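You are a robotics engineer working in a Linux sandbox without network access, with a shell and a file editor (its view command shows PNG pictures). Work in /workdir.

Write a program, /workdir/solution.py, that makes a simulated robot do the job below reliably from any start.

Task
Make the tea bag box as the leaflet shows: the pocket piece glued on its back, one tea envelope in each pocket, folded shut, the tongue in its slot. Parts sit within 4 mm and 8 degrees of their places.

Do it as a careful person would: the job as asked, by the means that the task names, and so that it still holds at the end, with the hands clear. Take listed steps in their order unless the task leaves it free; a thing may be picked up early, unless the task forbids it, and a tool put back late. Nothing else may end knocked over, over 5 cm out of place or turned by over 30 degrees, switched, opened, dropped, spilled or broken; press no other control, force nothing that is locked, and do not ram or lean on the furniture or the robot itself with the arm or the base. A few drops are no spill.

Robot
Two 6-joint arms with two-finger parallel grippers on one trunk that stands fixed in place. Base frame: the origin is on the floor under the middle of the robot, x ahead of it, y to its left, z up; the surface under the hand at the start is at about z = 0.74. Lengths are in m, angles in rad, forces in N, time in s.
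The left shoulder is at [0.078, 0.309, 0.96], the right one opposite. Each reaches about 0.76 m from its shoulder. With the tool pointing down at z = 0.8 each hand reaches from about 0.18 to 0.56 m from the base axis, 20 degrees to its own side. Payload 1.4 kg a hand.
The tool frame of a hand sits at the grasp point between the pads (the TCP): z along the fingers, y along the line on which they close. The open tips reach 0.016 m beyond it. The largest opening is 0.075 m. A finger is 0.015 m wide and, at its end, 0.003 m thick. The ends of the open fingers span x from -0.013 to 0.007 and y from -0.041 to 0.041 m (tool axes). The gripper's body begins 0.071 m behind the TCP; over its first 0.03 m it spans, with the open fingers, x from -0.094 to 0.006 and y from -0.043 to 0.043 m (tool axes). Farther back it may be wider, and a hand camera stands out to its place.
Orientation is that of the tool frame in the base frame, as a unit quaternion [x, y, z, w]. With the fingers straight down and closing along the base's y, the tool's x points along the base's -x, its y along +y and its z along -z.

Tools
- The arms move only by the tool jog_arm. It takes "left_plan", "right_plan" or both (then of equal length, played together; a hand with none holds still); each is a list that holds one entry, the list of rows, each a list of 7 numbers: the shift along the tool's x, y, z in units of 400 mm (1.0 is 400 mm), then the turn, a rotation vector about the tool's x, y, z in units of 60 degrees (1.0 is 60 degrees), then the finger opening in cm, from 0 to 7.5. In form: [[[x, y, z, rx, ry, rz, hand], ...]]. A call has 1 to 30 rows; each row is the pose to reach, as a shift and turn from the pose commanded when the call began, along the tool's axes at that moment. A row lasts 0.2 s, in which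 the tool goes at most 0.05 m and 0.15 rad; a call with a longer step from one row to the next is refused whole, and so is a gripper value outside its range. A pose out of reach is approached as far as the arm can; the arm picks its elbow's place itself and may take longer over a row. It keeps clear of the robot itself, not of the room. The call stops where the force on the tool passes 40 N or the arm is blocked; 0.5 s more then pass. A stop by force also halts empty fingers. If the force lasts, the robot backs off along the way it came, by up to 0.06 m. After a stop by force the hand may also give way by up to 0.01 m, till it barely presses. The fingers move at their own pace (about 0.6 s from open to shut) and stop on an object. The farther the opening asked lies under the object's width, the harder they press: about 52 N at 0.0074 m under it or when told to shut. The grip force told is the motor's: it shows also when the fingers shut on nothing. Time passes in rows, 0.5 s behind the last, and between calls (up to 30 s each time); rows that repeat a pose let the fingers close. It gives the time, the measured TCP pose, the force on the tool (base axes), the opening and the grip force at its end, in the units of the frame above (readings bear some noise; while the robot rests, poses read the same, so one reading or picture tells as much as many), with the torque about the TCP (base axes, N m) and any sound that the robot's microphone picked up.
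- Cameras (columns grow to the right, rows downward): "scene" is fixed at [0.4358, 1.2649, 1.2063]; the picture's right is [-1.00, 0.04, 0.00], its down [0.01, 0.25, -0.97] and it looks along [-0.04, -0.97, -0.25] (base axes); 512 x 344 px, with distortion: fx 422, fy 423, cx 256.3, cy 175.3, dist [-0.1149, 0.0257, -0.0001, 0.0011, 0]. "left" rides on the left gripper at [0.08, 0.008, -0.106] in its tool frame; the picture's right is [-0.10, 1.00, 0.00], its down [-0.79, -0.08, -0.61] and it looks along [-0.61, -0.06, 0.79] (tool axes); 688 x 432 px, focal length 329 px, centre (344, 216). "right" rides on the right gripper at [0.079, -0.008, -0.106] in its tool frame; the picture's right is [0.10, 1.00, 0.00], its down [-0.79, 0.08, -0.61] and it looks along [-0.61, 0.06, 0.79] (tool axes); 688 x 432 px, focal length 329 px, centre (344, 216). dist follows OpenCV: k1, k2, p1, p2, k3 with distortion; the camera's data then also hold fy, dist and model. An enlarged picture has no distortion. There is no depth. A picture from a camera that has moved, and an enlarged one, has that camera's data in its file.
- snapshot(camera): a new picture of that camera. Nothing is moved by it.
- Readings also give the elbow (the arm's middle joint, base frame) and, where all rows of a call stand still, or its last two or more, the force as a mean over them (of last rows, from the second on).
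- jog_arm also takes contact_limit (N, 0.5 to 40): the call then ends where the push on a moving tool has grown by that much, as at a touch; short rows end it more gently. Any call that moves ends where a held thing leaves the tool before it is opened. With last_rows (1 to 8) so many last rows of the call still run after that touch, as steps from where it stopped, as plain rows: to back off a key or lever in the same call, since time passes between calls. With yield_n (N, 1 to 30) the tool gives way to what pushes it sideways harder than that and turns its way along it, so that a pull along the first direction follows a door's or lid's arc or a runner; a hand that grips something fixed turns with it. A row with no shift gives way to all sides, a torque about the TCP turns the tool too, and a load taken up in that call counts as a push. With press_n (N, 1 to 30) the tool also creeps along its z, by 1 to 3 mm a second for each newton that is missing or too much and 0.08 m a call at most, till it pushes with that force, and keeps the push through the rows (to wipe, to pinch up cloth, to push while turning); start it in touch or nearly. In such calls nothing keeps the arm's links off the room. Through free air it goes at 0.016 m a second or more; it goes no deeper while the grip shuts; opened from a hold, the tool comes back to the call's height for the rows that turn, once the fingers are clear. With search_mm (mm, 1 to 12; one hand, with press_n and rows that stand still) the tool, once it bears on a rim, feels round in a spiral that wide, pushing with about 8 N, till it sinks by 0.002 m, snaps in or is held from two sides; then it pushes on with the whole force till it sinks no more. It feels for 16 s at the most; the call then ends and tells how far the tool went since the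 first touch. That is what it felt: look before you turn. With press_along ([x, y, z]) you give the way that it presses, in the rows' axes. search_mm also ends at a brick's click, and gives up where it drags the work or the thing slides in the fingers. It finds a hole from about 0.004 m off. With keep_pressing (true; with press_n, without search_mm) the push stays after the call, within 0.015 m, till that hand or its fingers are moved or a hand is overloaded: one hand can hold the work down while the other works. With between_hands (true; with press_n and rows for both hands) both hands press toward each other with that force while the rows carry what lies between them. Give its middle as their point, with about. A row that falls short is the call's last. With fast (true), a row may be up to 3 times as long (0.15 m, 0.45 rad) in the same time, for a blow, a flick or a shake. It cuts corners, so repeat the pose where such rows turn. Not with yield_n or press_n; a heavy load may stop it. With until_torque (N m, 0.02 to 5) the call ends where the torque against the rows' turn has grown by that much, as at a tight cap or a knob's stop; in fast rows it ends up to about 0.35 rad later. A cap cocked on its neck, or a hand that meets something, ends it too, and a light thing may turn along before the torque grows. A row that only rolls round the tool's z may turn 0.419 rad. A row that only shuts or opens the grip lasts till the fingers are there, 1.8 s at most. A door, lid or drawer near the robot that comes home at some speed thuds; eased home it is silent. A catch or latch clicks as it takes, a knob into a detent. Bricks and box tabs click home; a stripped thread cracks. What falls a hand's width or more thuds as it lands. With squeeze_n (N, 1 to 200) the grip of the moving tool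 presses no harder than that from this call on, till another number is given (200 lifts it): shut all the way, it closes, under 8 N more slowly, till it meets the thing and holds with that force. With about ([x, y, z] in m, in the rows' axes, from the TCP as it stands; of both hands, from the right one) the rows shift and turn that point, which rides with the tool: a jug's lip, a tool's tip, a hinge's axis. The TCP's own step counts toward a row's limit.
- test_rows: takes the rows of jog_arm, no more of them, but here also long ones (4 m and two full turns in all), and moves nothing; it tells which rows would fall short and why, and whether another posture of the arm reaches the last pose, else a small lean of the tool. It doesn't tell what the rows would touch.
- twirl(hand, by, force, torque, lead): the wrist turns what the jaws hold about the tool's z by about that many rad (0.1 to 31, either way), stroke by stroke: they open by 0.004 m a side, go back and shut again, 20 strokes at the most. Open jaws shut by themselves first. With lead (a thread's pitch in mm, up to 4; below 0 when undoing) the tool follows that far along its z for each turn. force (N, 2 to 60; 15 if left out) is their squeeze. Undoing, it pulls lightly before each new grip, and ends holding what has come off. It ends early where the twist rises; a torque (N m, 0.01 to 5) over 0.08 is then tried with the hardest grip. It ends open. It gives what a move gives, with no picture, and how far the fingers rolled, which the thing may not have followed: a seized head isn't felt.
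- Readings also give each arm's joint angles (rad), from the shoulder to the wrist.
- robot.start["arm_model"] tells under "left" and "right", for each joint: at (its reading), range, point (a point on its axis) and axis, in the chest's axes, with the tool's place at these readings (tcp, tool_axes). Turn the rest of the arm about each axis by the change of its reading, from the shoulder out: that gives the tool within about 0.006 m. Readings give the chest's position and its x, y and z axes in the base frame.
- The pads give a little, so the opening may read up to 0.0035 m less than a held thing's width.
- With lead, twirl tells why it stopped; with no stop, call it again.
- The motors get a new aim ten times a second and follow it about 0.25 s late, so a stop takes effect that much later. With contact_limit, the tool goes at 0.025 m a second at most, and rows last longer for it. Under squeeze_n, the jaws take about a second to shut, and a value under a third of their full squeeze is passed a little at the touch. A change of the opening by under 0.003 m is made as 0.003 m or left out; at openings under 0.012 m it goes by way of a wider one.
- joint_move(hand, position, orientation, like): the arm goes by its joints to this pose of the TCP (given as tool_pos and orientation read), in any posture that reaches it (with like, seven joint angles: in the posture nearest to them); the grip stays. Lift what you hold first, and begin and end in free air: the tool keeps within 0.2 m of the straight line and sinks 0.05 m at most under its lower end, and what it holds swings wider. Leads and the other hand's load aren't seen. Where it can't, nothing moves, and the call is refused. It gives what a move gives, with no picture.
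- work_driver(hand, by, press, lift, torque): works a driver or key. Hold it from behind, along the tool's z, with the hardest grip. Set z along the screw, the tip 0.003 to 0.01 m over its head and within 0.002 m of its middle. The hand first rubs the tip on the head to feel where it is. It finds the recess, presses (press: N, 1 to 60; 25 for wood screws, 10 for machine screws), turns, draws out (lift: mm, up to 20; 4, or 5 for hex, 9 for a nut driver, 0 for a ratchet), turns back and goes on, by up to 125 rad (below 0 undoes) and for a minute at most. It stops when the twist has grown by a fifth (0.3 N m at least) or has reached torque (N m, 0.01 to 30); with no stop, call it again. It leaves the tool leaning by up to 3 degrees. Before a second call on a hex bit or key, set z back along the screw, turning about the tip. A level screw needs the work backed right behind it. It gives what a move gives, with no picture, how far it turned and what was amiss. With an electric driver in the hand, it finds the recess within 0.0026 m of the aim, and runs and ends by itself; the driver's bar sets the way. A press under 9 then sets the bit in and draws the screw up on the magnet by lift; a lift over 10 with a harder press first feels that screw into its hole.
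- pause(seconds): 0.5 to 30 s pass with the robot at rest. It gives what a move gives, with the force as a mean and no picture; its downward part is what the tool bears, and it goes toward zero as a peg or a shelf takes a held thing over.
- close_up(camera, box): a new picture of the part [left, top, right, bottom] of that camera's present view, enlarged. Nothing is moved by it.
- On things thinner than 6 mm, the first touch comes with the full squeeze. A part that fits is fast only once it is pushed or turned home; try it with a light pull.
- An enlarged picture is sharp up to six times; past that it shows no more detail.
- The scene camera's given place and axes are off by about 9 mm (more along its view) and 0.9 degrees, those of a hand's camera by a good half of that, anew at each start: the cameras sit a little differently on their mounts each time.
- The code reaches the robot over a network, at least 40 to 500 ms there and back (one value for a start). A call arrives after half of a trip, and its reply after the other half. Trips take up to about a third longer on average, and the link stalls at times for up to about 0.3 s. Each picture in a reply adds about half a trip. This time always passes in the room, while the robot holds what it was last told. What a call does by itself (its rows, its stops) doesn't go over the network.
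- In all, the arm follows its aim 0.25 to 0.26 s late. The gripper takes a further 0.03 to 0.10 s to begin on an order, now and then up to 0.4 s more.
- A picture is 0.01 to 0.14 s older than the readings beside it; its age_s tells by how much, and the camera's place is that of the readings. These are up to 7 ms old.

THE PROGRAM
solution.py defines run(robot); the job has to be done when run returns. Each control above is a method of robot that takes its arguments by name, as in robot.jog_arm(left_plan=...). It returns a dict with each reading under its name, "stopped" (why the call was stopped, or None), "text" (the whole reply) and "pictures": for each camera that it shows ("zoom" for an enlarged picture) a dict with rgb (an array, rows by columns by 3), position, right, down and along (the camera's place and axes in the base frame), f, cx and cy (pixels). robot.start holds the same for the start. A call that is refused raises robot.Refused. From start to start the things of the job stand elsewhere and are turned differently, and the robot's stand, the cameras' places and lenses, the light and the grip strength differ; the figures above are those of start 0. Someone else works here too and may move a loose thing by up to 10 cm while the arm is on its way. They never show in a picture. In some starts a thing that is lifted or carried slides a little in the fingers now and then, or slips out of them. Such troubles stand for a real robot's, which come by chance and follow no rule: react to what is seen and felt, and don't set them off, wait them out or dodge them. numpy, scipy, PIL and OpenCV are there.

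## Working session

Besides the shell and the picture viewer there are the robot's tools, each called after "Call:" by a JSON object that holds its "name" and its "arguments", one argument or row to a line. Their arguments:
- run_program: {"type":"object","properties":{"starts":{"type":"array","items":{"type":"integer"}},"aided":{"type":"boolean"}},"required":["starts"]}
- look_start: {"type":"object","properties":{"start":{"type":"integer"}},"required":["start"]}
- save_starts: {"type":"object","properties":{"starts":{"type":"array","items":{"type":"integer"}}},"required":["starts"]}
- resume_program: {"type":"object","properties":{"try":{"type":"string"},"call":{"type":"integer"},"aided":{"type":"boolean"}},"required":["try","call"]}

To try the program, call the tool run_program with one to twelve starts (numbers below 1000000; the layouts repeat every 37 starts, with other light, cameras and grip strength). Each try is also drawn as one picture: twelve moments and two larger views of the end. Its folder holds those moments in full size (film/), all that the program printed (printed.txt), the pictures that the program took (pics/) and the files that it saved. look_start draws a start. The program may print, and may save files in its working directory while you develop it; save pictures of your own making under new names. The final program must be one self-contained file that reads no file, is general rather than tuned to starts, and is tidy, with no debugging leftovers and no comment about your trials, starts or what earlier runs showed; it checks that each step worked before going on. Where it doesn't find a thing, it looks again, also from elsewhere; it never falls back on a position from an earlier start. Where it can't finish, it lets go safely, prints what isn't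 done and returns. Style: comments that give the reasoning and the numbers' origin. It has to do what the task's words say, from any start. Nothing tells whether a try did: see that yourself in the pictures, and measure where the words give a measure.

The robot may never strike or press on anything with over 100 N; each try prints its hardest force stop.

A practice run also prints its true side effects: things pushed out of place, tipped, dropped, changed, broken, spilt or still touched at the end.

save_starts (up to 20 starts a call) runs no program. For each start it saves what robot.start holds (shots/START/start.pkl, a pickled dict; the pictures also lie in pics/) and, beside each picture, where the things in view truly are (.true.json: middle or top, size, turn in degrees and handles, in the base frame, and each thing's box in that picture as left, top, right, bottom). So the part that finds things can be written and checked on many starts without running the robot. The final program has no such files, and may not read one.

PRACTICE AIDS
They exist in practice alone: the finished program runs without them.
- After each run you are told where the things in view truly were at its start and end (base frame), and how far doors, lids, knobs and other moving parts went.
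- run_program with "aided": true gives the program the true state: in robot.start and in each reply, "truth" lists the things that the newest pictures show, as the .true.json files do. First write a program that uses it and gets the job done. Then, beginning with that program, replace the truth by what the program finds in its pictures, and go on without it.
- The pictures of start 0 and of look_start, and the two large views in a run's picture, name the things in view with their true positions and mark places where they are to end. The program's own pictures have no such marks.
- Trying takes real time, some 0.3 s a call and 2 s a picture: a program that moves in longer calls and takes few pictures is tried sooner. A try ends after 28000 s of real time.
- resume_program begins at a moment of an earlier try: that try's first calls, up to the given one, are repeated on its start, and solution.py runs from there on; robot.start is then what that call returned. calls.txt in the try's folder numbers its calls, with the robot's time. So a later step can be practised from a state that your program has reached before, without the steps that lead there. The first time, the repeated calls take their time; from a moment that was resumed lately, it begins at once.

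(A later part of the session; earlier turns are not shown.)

```bash
cd /workdir && ls src && wc -l src/*.py && cat src/g_handle.py
```

```text
a_geom.py
b_shapes.py
c_eyes.py
d_arm.py
e_room.py
f_survey.py
g_handle.py
h_glue.py
i_box.py
j_fill.py
k_fold.py
l_job.py
z_run.py
   149 src/a_geom.py
   122 src/b_shapes.py
   336 src/c_eyes.py
   212 src/d_arm.py
   131 src/e_room.py
   346 src/f_survey.py
   225 src/g_handle.py
   331 src/h_glue.py
   110 src/i_box.py
    99 src/j_fill.py
   374 src/k_fold.py
    98 src/l_job.py
     4 src/z_run.py
  2537 total


# ------------------------------------------------------------------------------------------------
# Taking, carrying and laying down. A grip is the tool's pose in the thing's frame.
# ------------------------------------------------------------------------------------------------
# For each thing: its parts with their colours, the limit on the squeeze (N; light, since card buckles), its width and
# how far under that the fingers are told to shut (mm). The limit is passed at the touch, at times by enough to crack
# the pockets, which bear some 17 N: so the opening is itself only as narrow as the squeeze needs, at 7 N a mm.
HANDLING = {"piece": ([(PIECE, "card")], 7, 68.9, 0.8), "box": ([(BOX, "card")], 7, 68.9, 0.8),
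            "bottle": ([(BOTTLE, "pale"), (NOZZLE, "green"), (BAND, "green")], 28, 30, 5.9),
            **{colour: ([(ENVELOPE, colour)], 5, 56.4, 2.2) for colour in ORDER}}
SUPPORTS = ("glue board", "holder", "rack", "bars -90", "bars 0", "bars 90")        # what things stand on or in


def grip_at(part, point, yaw, pitch):
    """The pose with these angles at which a part of the tool (TOE, say) is at a point."""
    R = pointing(yaw, pitch)
    return Pose(point - R @ part, R)


def back(distance):
    return Pose(Z * -distance)


def hinged(point, degrees):
    """A turn about the y axis through a point; positive takes what lies beyond it in +x down."""
    R = about(Y, degrees)
    return Pose(point - R @ point, R)


def dotted(points):
    """Points all over the block round a thing, for telling whether it is clear of other things."""
    low, high = points.min(0), points.max(0)
    axes = [np.linspace(a, b, int((b - a) / 0.03) + 2) for a, b in zip(low, high)]
    return np.stack(np.meshgrid(*axes), -1).reshape(-1, 3)


class Hands(Bench):
    def __init__(self, robot):
        super().__init__(robot)
        self.held = {}      # the name of each thing in a hand: (the hand, its pose in the tool's frame)
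        self.pictured = {}  # and the picture in which that was measured
        self.taken_from = None      # where the last of them lay

    def clear_of(self, points, without):
        """How far points are from all other things, and from the table's near and right-hand edges."""
        inside = points[:, :2] - (self.edge, self.room.blocks["rack"][0].p[1] - 0.3)
        return min(inside.min(), self.room.gap(np.c_[points, np.zeros(len(points))], ("table", *without)))

    def grip_ease(self, arm, name, pose, grip):
        tool, near = pose @ grip, () if pose.R[2, 2] > 0.7 and name != "bottle" else SUPPORTS
        return self.room.ease(arm, [tool, tool @ back(0.06), tool.shifted(Z * 0.04)], (name, "table", *near), 0.075)

    def approach(self, arm, name, grips, gap):
        """Bring the open hand up to a thing, looking on the way, since it may have been moved. The hand
        stops short by gap of the first of the grips that is within easy reach. Returns that grip."""
        arm.opening = 7.5
        for _ in range(4):
            grip = first_good(grips, lambda g: self.grip_ease(arm, name, self.where[name], g), f"take the {name}")
            self.room.travel(arm, self.where[name] @ grip @ back(0.06))
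            if self.sight(self.look(arm), name) < 0.01:
                break
        else:
            raise Trouble(f"the {name} does not keep its place")
        for _ in range(4):
            arm.creep(self.where[name] @ grip @ back(gap), step=0.02)
            arm.settle()
            if self.sight(self.look(arm), name) > 0.015:
                raise Trouble(f"the {name} has been moved")
            miss = arm.pose.inv() @ self.where[name] @ grip @ back(gap)
            if abs(miss.p[1]) < 0.001 and np.linalg.norm(miss.p) < 0.003:
                break
        return grip

    def lies_flat(self, name):
        return self.where[name].R[2, 2] > 0.7

    def take(self, arm, name, grips):
        """Take a thing by one of these grips and lift it clear."""
        if name in ORDER and self.lies_flat(name):
            # It is only 5 mm thick, so the open fingers feel for the table on either side of it.
            grip = self.approach(arm, name, grips, 0.02)
            arm.creep((self.where[name] @ grip).shifted(Z * 0.004), step=0.008)
            arm.settle()
            if not arm.press(2, 0.012):
                raise Trouble("the fingers have not met the table")
            note("  table at", (arm.pose @ TOE)[2] / MM, arm.force)  # DEV
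            arm.go(arm.goal.shifted(Z * -0.001))
        else:
            grip = self.approach(arm, name, grips, 0.035)
            arm.creep(self.where[name] @ grip, step=0.011)
        self.close_on(arm, name)
        arm.go(arm.goal.shifted(Z * 0.03), step=0.009)

    def close_on(self, arm, name):
        """The fingers end up to 1 mm from the opening asked, and make no small steps: if they have stopped short, they
        have to open and shut again."""
        _, squeeze, width, under = HANDLING[name]
        for k in range(9):
            arm.fingers((width - under - 0.1 * max(0, k - 3)) / 10, squeeze_n=squeeze)
            note("  shut on", name, arm.width, arm.squeeze, arm.force)  # DEV
            if arm.squeeze > (0.75 * squeeze if k < 4 else 3):
                break
            arm.fingers(7.5)
        if not arm.gripping or not -5 < arm.width / MM - width < 3:
            raise Trouble(f"the fingers have missed the {name}")
        held, self.taken_from = arm.pose.inv() @ self.where[name], self.where[name]
        self.held[name] = (arm.hand, held.shifted(-Y * held.p[1]))      # the fingers have centred it
        self.put(name, None)
        self.pictured.pop(name, None)
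        arm.load = held @ dotted(self.whole(name))

    def marks(self, name):
        return [(shape, BOX.folded(self.angles) if shape is BOX else shape.points, colour) for shape, colour in HANDLING[name][0]]

    def whole(self, name):
        return np.concatenate([points for _, points, _ in self.marks(name)])

    def has_slid(self, name, view):
        """Whether a held thing sits otherwise than when it was last measured."""
        hand, held = self.held[name]
        arm, (shape, points, _) = self.arms[hand], self.marks(name)[0]
        if not arm.gripping:
            raise Trouble(f"the {name} has slipped out")
        return name not in self.pictured or not unmoved(self.pictured[name], view, view.silhouette(shape, held @ points, arm.mount()))

    def check_held(self, name, view=None):
        """Measure how a thing sits in the fingers now. Returns how far it has slid."""
        hand, before = self.held[name]
        arm, points = self.arms[hand], self.whole(name)
        view = view or self.look(arm)
        if not self.has_slid(name, view):
            return 0.0
        held, share = locate_held(view, self.marks(name), before)
        note("  held", name, share, held, held.minus(before)[:3] / MM, np.degrees(held.minus(before)[3:]))  # DEV
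        if share < 0.4:
            raise Trouble(f"the {name} is not to be made out in the hand")
        self.held[name], self.pictured[name], arm.load = (hand, held), view, held @ dotted(points)
        return np.linalg.norm(held @ points - before @ points, axis=1).max()

    def past(self, view, name):
        """A picture with a held thing left out."""
        for shape, points, _ in self.marks(name):
            view = view.without(shape, self.held[name][1] @ points, view.arm.mount())
        return view

    def look_past(self, name, other):
        """One picture for both a held thing and what it is brought to. Returns how far either was off."""
        view = self.look(self.arms[self.held[name][0]])
        slid = self.check_held(name, view)
        return max(slid, self.sight(self.past(view, name), other))

    def tool_for(self, name, pose):
        """The tool's pose that puts the held thing at a pose."""
        return pose @ self.held[name][1].inv()

    def let_go(self, name, pose, rise=0.06):
        """Open, note the thing at this pose and draw the hand back along its fingers."""
        arm = self.arms[self.held.pop(name)[0]]
        arm.fingers(7.5)
        arm.load = np.zeros((0, 3))
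        self.put(name, pose)
        for away in (arm.goal @ back(rise), arm.goal.shifted(Z * rise), arm.goal @ back(rise / 2)):
            if arm.room(away) > 0:
                arm.go(away, step=0.012)
                break

    def lay_down(self, name, aim, taker, next_grips, any_grips):
        """Lay a held thing on its back, on a free spot near aim where the taker can take it again by one of
        next_grips, or else by one of any_grips. If it was taken upright, the wrist can seldom turn the whole
        right angle, so the thing is set aslant on its lower edge and pressed flat, turning between the pads."""
        hand, held = self.held[name]
        arm, points = self.arms[hand], self.whole(name)
        edge, footprint = np.array([points[:, 0].max(), 0, points[:, 2].min()]), dotted(points)
        pads = TIP - Z * 0.009

        def way(flat, tilt):
            """The tool keeps its angle while the pads go down in an arc; they stop above the table."""
            start = self.tool_for(name, flat @ hinged(edge, tilt))
            arc = [start.shifted(self.tool_for(name, flat @ hinged(edge, t)) @ pads - start @ pads)
                   for t in np.linspace(tilt, 0, 4)]
            return [p.shifted(Z * max(0, TABLE + 0.002 - (p @ np.array([TOE, HEEL]))[:, 2].min())) for p in arc]

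        def ease(option):
            flat, tilt, clear = option
            poses = way(flat, tilt)
            least = min(clear / 0.012, self.room.ease(
                arm, [poses[-1], poses[0], poses[0].shifted(Z * 0.03), poses[-1] @ back(0.05)], ("table",), 0.075))
            return least if least < 0.15 else max(worth * min(1, least, max(self.grip_ease(taker, name, flat, grip) for grip in grips))
                                                  for worth, grips in ((1, next_grips), (0.3, any_grips)))

        spots = [Pose((x, y, TABLE - edge[2]), about(Z, yaw)) for x, y, yaw in
                 np.random.default_rng(0).uniform((0.22, aim[1] - 0.35, -180), (0.5, aim[1] + 0.3, 180), (7000, 3))]
        spots = [(p, self.clear_of(p @ footprint, ())) for p in spots]
        options = sorted(((p, tilt, clear) for p, clear in spots if clear > 0.005 for tilt in (5, 10, 25, 40, 50, 58, 66)),
                         key=lambda o: np.linalg.norm(o[0].p[:2] - aim) + 0.003 * o[1])
        load, arm.load = arm.load, np.zeros((0, 3))
        try:
            flat, tilt, _ = first_good(options, ease, f"lay the {name} down")
        finally:
            arm.load = load
        note("  lay", flat, tilt)  # DEV
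        self.room.travel(arm, way(flat, tilt)[0].shifted(Z * 0.03))
        self.check_held(name)
        arm.go(*way(flat, tilt), step=0.006)
        self.let_go(name, flat)
        self.sight(self.look(arm), name)

    def lay_ready(self, name, aim, taker, next_grips, standing_grips, lying_grips):
        """See to it that a thing lies where the taker can take it by one of next_grips."""
        def ease(arm, grips):
            return max(self.grip_ease(arm, name, self.where[name], grip) for grip in grips)

        for least in (0.3, 0.15):
            if name not in self.held:
                if self.lies_flat(name) and ease(taker, next_grips) > least:
                    return
                grips = lying_grips if self.lies_flat(name) else standing_grips
                arm = taker if ease(taker, grips) > 0.15 else self.room.other(taker)
                self.park(self.room.other(arm))
                self.take(arm, name, grips)
            arm = self.arms[self.held[name][0]]
            self.lay_down(name, aim, taker, next_grips, lying_grips)
            if arm is not taker:
                self.park(arm)
```

View /tmp/m.png

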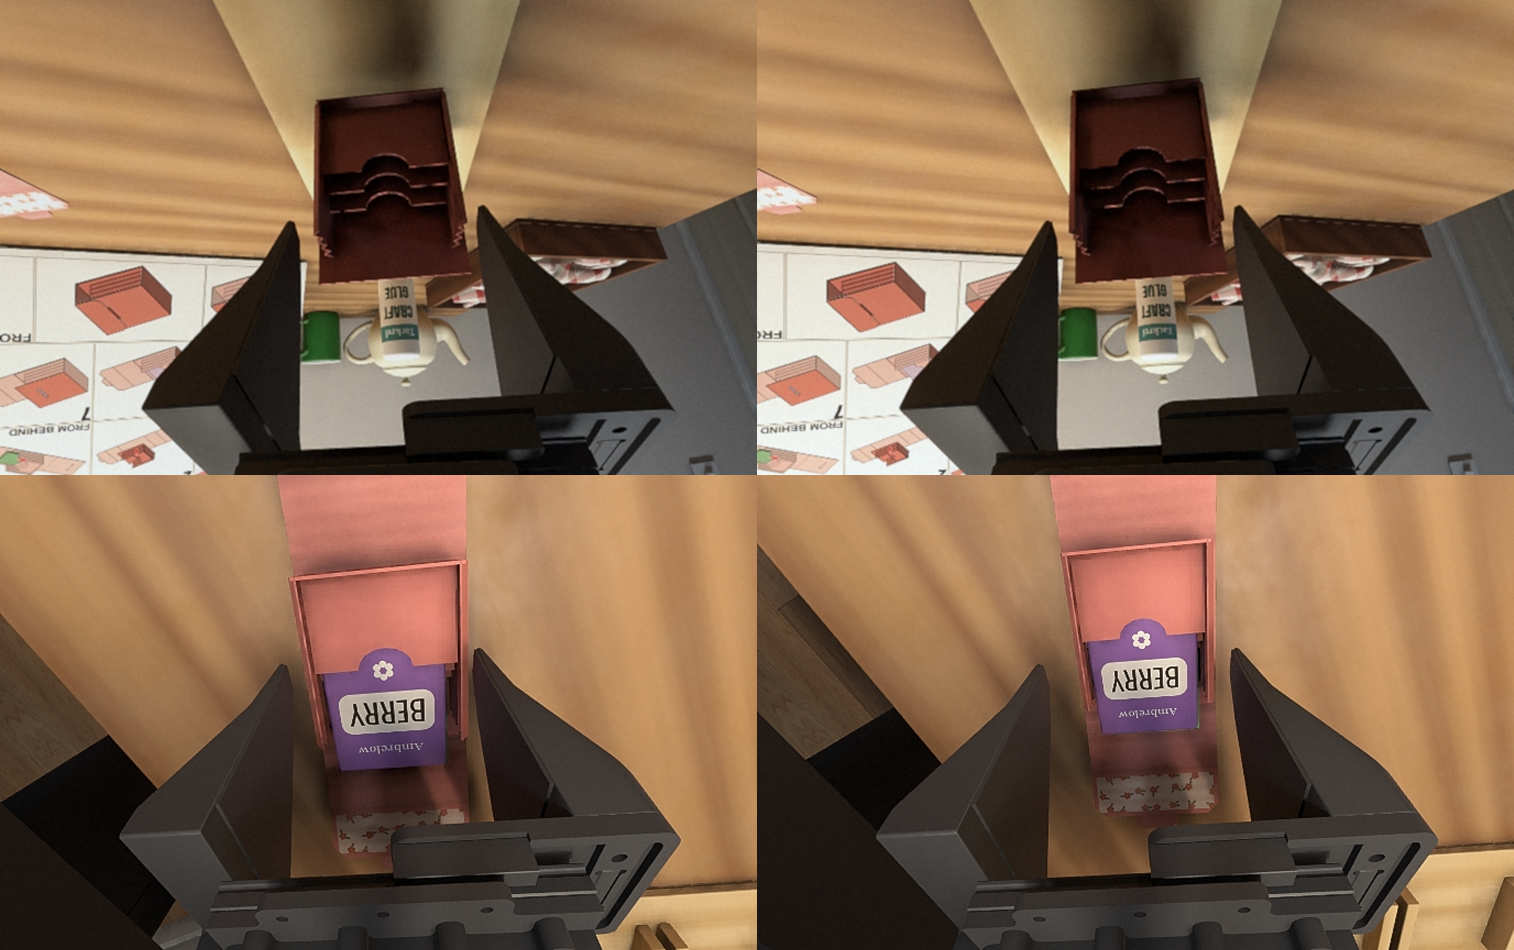

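```bash
cd /workdir && grep -n "shut on" runs/115_start*/out.txt | cut -c1-150 | head -150
```

```text
runs/115_start72/out.txt:52:#146 t234   shut on piece 0.0677 9.4 [-1.8 0.6 -0.7]
runs/115_start72/out.txt:64:#176 t282   shut on bottle 0.0286 26.2 [-0.1 0.7 -0.2]
runs/115_start72/out.txt:100:#270 t386   shut on piece 0.0679 9.4 [1.6 0. 1.2]
runs/115_start72/out.txt:121:#348 t478   shut on box 0.0684 3.7 [-0.9 1.3 -0.5]
runs/115_start72/out.txt:122:#350 t481   shut on box 0.0693 0.1 [0. 0.9 1.1]
runs/115_start72/out.txt:123:#353 t484   shut on box 0.0679 8.8 [-1.5 1.4 0. ]
runs/115_start72/out.txt:135:#390 t533   shut on green 0.0556 8.6 [-0.6 -0.2 -0.5]
runs/115_start72/out.txt:144:#421 t579   shut on green 0.0554 5.7 [ 2.2 -0.2 5.3]
runs/115_start72/out.txt:165:#477 t641   shut on yellow 0.0558 6.6 [0. 0.9 0.8]
runs/115_start72/out.txt:174:#513 t698   shut on yellow 0.0553 8.9 [-0.6 0. 0.3]
runs/115_start72/out.txt:194:#565 t755   shut on purple 0.0556 7.3 [0.4 0.3 0.8]
runs/115_start72/out.txt:203:#597 t809   shut on purple 0.0556 5.7 [ 1.5 -2.3 3.6]
runs/115_start72/out.txt:224:#650 t876   shut on box 0.0682 4.8 [ 0.3 -0.1 1. ]
runs/115_start72/out.txt:225:#653 t879   shut on box 0.0679 8.9 [-0.1 -0.9 1.3]
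runs/115_start72/out.txt:241:#700 t973   shut on box 0.0679 8.3 [-0.1 -0.5 0.8]
runs/115_start72/out.txt:257:#750 t1065   shut on box 0.0677 10.0 [ 1.5 1.5 -1.4]
runs/115_start72/out.txt:269:#796 t1134   shut on box 0.0684 3.6 [ 1.5 -3.3 2.4]
runs/115_start72/out.txt:270:#799 t1137   shut on box 0.0677 9.1 [-0.7 1.3 0.5]
runs/115_start72/out.txt:277:#830 t1176   shut on box 0.0684 3.7 [-0.5 -0.2 0.1]
runs/115_start72/out.txt:278:#833 t1180   shut on box 0.0679 9.1 [-0.5 0.3 -0.1]
runs/115_start74/out.txt:51:#155 t290   shut on piece 0.0676 8.9 [-0.3 0. 0.6]
runs/115_start74/out.txt:64:#194 t352   shut on bottle 0.0288 25.5 [0.1 0.3 1.2]
runs/115_start74/out.txt:105:#327 t529   shut on piece 0.0683 3.5 [0.2 0.2 0.4]
runs/115_start74/out.txt:106:#329 t532   shut on piece 0.0692 0.0 [0. 0. 0.2]
runs/115_start74/out.txt:107:#332 t536   shut on piece 0.0676 8.5 [-0.1 -0.4 -0.3]
runs/115_start74/out.txt:137:#435 t677   shut on box 0.0679 9.2 [1.9 2.3 3. ]
runs/115_start74/out.txt:150:#485 t750   shut on green 0.0557 6.0 [0.2 0. 1.4]
runs/115_start74/out.txt:159:#524 t812   shut on green 0.0552 8.3 [1. 0.4 0.5]
runs/115_start74/out.txt:178:#575 t884   shut on yellow 0.0559 6.5 [-0.3 0.3 -0.3]
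runs/115_start74/out.txt:187:#617 t950   shut on yellow 0.0554 7.8 [-0.6 -0.8 1.5]
runs/115_start74/out.txt:209:#679 t1034   shut on purple 0.0557 6.7 [0. 0.1 0. ]
runs/115_start74/out.txt:218:#719 t1097   shut on purple 0.0554 6.1 [-1.4 -1.2 1.2]
runs/115_start74/out.txt:240:#783 t1196   shut on box 0.0683 3.7 [ 0.7 -1.3 0.6]
runs/115_start74/out.txt:241:#786 t1201   shut on box 0.0681 0.0 [-1.8 0.9 1.1]
runs/115_start74/out.txt:242:#788 t1204   shut on box 0.0681 0.1 [-0.5 -0.2 -0.3]
runs/115_start74/out.txt:243:#790 t1207   shut on box 0.0681 0.1 [-0.4 -0.2 -1.1]
runs/115_start74/out.txt:244:#792 t1210   shut on box 0.0681 0.1 [0.3 0. 0. ]
runs/115_start74/out.txt:245:#794 t1213   shut on box 0.0681 0.1 [ 0. -0.6 -0.3]
runs/115_start74/out.txt:246:#796 t1216   shut on box 0.0681 0.0 [-1. -0.3 0.2]
runs/115_start74/out.txt:247:#798 t1219   shut on box 0.0681 0.0 [ 0.2 -0.1 0.3]
runs/115_start74/out.txt:248:#800 t1222   shut on box 0.0681 0.0 [-0.4 -0.6 -0.2]
runs/115_start74/out.txt:257:#833 t1287   shut on box 0.0681 0.0 [0.5 0.2 1.9]
runs/115_start74/out.txt:258:#835 t1290   shut on box 0.069 0.0 [0.1 0.5 0.3]
runs/115_start74/out.txt:259:#837 t1293   shut on box 0.069 0.0 [0.3 0.6 0.8]
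runs/115_start74/out.txt:260:#839 t1296   shut on box 0.0681 0.1 [-0.4 0. 0.7]
runs/115_start74/out.txt:261:#841 t1299   shut on box 0.069 0.0 [ 0.8 -1.8 0.5]
runs/115_start74/out.txt:262:#850 t1312   shut on box 0.0697 0.2 [0. 0.7 1.9]
runs/115_start74/out.txt:263:#852 t1315   shut on box 0.0676 0.1 [ 0.2 -0.7 -0.3]
runs/115_start74/out.txt:264:#854 t1318   shut on box 0.0685 0.0 [-0.8 0.4 1.1]
runs/115_start74/out.txt:265:#856 t1321   shut on box 0.0685 0.0 [-0.9 0.2 0.1]
runs/115_start74/out.txt:274:#886 t1382   shut on box 0.069 2.0 [ 1.2 -2.6 3.3]
runs/115_start74/out.txt:275:#888 t1386   shut on box 0.069 0.1 [-0.7 -0.3 0.5]
runs/115_start74/out.txt:276:#890 t1389   shut on box 0.069 0.0 [0.3 0.2 0.8]
runs/115_start74/out.txt:277:#892 t1392   shut on box 0.069 0.0 [-0.5 0.7 -0.1]
runs/115_start74/out.txt:278:#894 t1395   shut on box 0.0681 0.0 [-0.2 -0.1 -0.1]
runs/115_start74/out.txt:279:#896 t1398   shut on box 0.0681 0.0 [ 0. 0.4 -0.6]
runs/115_start74/out.txt:280:#898 t1401   shut on box 0.0681 0.1 [-0.6 -1. -0.1]
runs/115_start74/out.txt:281:#907 t1414   shut on box 0.0692 0.0 [-0.6 -0.2 0.1]
runs/115_start74/out.txt:282:#916 t1426   shut on box 0.0692 0.1 [0.5 0.2 0.7]
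runs/115_start74/out.txt:291:#948 t1490   shut on box 0.069 0.0 [-0.7 1.1 1. ]
runs/115_start74/out.txt:292:#950 t1493   shut on box 0.069 0.1 [ 0.3 -2. 1.8]
runs/115_start74/out.txt:293:#952 t1496   shut on box 0.069 0.1 [ 0.1 0.6 -0.1]
runs/115_start74/out.txt:294:#954 t1499   shut on box 0.0692 0.0 [-0.6 0.3 0. ]
runs/115_start74/out.txt:295:#963 t1511   shut on box 0.0695 0.0 [-0.5 0.2 0.2]
runs/115_start74/out.txt:296:#965 t1514   shut on box 0.069 0.1 [-0.8 0.6 -0.6]
runs/115_start74/out.txt:297:#967 t1517   shut on box 0.069 0.1 [ 0.3 -1.8 0.4]
runs/115_start74/out.txt:298:#976 t1529   shut on box 0.069 0.0 [ 0. -0.4 -0.4]
runs/115_start74/out.txt:299:#978 t1532   shut on box 0.0681 0.0 [-0.3 0.4 0.3]
runs/115_start74/out.txt:308:#1010 t1597   shut on box 0.069 0.2 [-1.1 0. 2.6]
runs/115_start74/out.txt:309:#1012 t1600   shut on box 0.069 0.1 [ 0.7 -3.2 3.4]
runs/115_start74/out.txt:310:#1014 t1603   shut on box 0.069 0.1 [ 0.2 -3.2 3.2]
runs/115_start74/out.txt:311:#1016 t1606   shut on box 0.0681 0.0 [-0.8 1.3 1.8]
runs/115_start74/out.txt:312:#1018 t1609   shut on box 0.0692 0.0 [ 1.1 -2.7 2. ]
runs/115_start74/out.txt:313:#1020 t1612   shut on box 0.069 0.2 [0.3 0.3 0.1]
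runs/115_start74/out.txt:314:#1022 t1615   shut on box 0.069 0.0 [ 0.2 -2.2 3.9]
runs/115_start74/out.txt:315:#1024 t1618   shut on box 0.0683 0.3 [-1.7 1.8 3.1]
runs/115_start74/out.txt:316:#1033 t1631   shut on box 0.0692 0.0 [-0.8 1. 1.6]
runs/115_start79/out.txt:54:#160 t228   shut on piece 0.0678 8.2 [-0.9 -0.1 -0.2]
runs/115_start79/out.txt:66:#190 t269   shut on bottle 0.0291 28.6 [-1.1 -0.5 0.1]
runs/115_start79/out.txt:103:#304 t382   shut on piece 0.0675 9.2 [ 0.6 0.2 -0.3]
runs/115_start79/out.txt:124:#373 t452   shut on box 0.0675 8.6 [ 1.5 -1.5 -1.5]
runs/115_start79/out.txt:137:#413 t504   shut on green 0.0557 7.1 [-1.6 0.6 1.2]
runs/115_start79/out.txt:146:#449 t552   shut on green 0.0554 8.5 [-0.9 0.2 3.9]
runs/115_start79/out.txt:168:#514 t613   shut on yellow 0.0557 6.5 [ 0.3 0.2 -0.5]
runs/115_start79/out.txt:177:#555 t664   shut on yellow 0.0552 9.1 [-1.3 -0.9 1.8]
runs/115_start79/out.txt:195:#615 t722   shut on purple 0.0557 8.9 [-0.8 0.3 0.8]
runs/115_start79/out.txt:204:#654 t771   shut on purple 0.0552 9.2 [-0.4 -0.9 1.8]
runs/115_start79/out.txt:225:#705 t840   shut on box 0.0675 9.2 [-0.8 0.5 1.2]
runs/115_start82/out.txt:50:#139 t230   shut on piece 0.0692 0.0 [-0.5 -0.3 0.2]
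runs/115_start82/out.txt:51:#142 t234   shut on piece 0.0676 8.0 [ 0.2 0.5 -0.4]
runs/115_start82/out.txt:64:#177 t289   shut on bottle 0.0288 26.3 [-0.2 -0.3 2.1]
runs/115_start82/out.txt:99:#284 t421   shut on piece 0.069 0.1 [ 0.4 -0.4 0. ]
runs/115_start82/out.txt:100:#286 t424   shut on piece 0.0692 0.0 [ 0.2 -0.6 -0.4]
runs/115_start82/out.txt:101:#289 t427   shut on piece 0.0676 8.0 [-0.1 -0.8 0. ]
runs/115_start82/out.txt:122:#360 t519   shut on box 0.0676 8.0 [-1.9 -0.4 0.4]
runs/115_start82/out.txt:134:#398 t572   shut on green 0.0557 6.6 [-0.2 0.1 0.5]
runs/115_start82/out.txt:144:#441 t633   shut on green 0.0554 9.2 [1. 0.2 3.1]
runs/115_start82/out.txt:162:#498 t701   shut on yellow 0.0557 8.9 [-0.8 -0.5 1. ]
runs/115_start82/out.txt:171:#533 t764   shut on yellow 0.0557 4.4 [-1. 0.5 5.1]
runs/115_start82/out.txt:191:#593 t836   shut on purple 0.0557 6.4 [-0.1 0.1 0. ]
runs/115_start82/out.txt:200:#626 t886   shut on purple 0.0552 8.9 [-1.9 -0.7 2.6]
runs/115_start82/out.txt:225:#698 t978   shut on box 0.0697 0.0 [-0.2 -0.1 0.4]
runs/115_start82/out.txt:226:#701 t982   shut on box 0.0683 3.3 [ 0.2 -0.2 1.8]
runs/115_start82/out.txt:227:#704 t986   shut on box 0.0676 8.1 [ 0.5 0.5 -0.2]
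runs/115_start82/out.txt:236:#737 t1052   shut on box 0.0692 0.1 [-1.5 2.3 0.5]
runs/115_start82/out.txt:237:#740 t1056   shut on box 0.0676 7.5 [-0.5 -0.1 0.6]
runs/115_start83/out.txt:60:#191 t282   shut on piece 0.0686 0.1 [ 0.2 -0.6 0.1]
runs/115_start83/out.txt:61:#193 t285   shut on piece 0.0687 0.1 [-0.1 -0.2 0.5]
runs/115_start83/out.txt:62:#195 t287   shut on piece 0.0678 0.1 [ 0.5 -0.3 -0.4]
runs/115_start83/out.txt:63:#197 t290   shut on piece 0.0678 0.0 [ 0. -0.2 0.3]
runs/115_start83/out.txt:64:#199 t292   shut on piece 0.0687 0.1 [-0.8 -0.7 -0.2]
runs/115_start83/out.txt:65:#201 t295   shut on piece 0.0685 0.0 [0.5 0.1 0.2]
runs/115_start83/out.txt:66:#203 t298   shut on piece 0.0685 0.0 [-0.2 0.8 -0.6]
runs/115_start83/out.txt:67:#205 t300   shut on piece 0.0675 0.0 [ 0.4 -0.2 0.3]
runs/115_start83/out.txt:68:#207 t303   shut on piece 0.0675 0.1 [ 0.4 -0.2 -0.1]
runs/115_start83/out.txt:78:#259 t361   shut on piece 0.0687 0.0 [-1.5 0.8 0.2]
runs/115_start83/out.txt:79:#261 t363   shut on piece 0.0687 0.1 [0.6 0.8 0.3]
runs/115_start83/out.txt:80:#263 t366   shut on piece 0.0678 0.0 [ 0. 0.9 -0.1]
runs/115_start83/out.txt:81:#265 t368   shut on piece 0.0678 0.0 [-0.8 -0.3 -0.3]
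runs/115_start83/out.txt:82:#267 t371   shut on piece 0.0678 0.1 [-0.6 0.6 0.3]
runs/115_start83/out.txt:83:#269 t373   shut on piece 0.0678 0.0 [-0.1 0.5 0.4]
runs/115_start83/out.txt:84:#271 t376   shut on piece 0.0678 0.2 [-0.9 0.6 -0.5]
runs/115_start83/out.txt:85:#273 t379   shut on piece 0.0687 0.1 [ 0.6 -0.4 -0.4]
runs/115_start83/out.txt:86:#275 t381   shut on piece 0.0678 0.0 [ 1.1 -0.7 0.6]
runs/115_start83/out.txt:93:#307 t422   shut on piece 0.0678 0.1 [-0.3 0.7 0.5]
runs/115_start83/out.txt:94:#309 t424   shut on piece 0.0678 0.1 [-1.4 0.1 0.4]
runs/115_start83/out.txt:95:#311 t427   shut on piece 0.0678 0.1 [ 0.5 -1.4 0.9]
runs/115_start83/out.txt:96:#313 t429   shut on piece 0.0678 0.0 [ 0.3 -0.4 1.1]
runs/115_start83/out.txt:97:#315 t432   shut on piece 0.0678 0.0 [ 0.3 0.6 -0.2]
runs/115_start83/out.txt:98:#317 t435   shut on piece 0.0678 0.1 [0.7 0.1 0.4]
runs/115_start83/out.txt:99:#319 t437   shut on piece 0.0678 0.0 [-0.1 0.5 0.1]
runs/115_start83/out.txt:100:#321 t440   shut on piece 0.0678 0.1 [0.3 0. 1. ]
runs/115_start83/out.txt:101:#323 t442   shut on piece 0.0678 0.0 [-0.7 -1.1 0.1]
runs/115_start83/out.txt:114:#372 t506   shut on piece 0.0678 0.0 [-1.2 0.8 1. ]
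runs/115_start83/out.txt:115:#374 t508   shut on piece 0.0687 0.0 [-0.5 0. 0.2]
runs/115_start83/out.txt:116:#376 t510   shut on piece 0.0678 0.0 [0.1 0.3 0.3]
runs/115_start83/out.txt:117:#378 t513   shut on piece 0.0678 0.1 [-0.1 -0.6 -0.6]
runs/115_start83/out.txt:118:#380 t515   shut on piece 0.0678 0.1 [ 0. -0.2 0.5]
runs/115_start83/out.txt:119:#382 t518   shut on piece 0.0678 0.1 [ 0. -0.1 0.5]
runs/115_start83/out.txt:120:#384 t520   shut on piece 0.0678 0.1 [ 0.5 0. -0.2]
runs/115_start83/out.txt:121:#386 t523   shut on piece 0.0678 0.1 [-0.3 -0.8 0.7]
runs/115_start83/out.txt:122:#388 t525   shut on piece 0.0678 0.1 [-0.1 0.4 1.2]
runs/115_start84/out.txt:52:#156 t257   shut on piece 0.0677 8.7 [-1.7 -0.9 1. ]
runs/115_start84/out.txt:65:#199 t315   shut on bottle 0.0288 26.6 [-2.9 -0.5 0.5]
runs/115_start84/out.txt:104:#328 t461   shut on piece 0.0677 9.0 [-0.1 0.5 0.2]
runs/115_start84/out.txt:124:#399 t552   shut on piece 0.0677 8.4 [0.2 0.8 2.4]
runs/115_start84/out.txt:142:#457 t634   shut on bottle 0.0288 26.2 [-4. -0.8 -0.5]
runs/115_start84/out.txt:176:#573 t769   shut on piece 0.0684 4.0 [1.5 0.1 3.7]
runs/115_start84/out.txt:177:#576 t772   shut on piece 0.0677 8.5 [-0.2 -0.2 -0.3]
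runs/115_start84/out.txt:192:#631 t846   shut on piece 0.0684 3.9 [ 0.8 -0.5 1.1]
```

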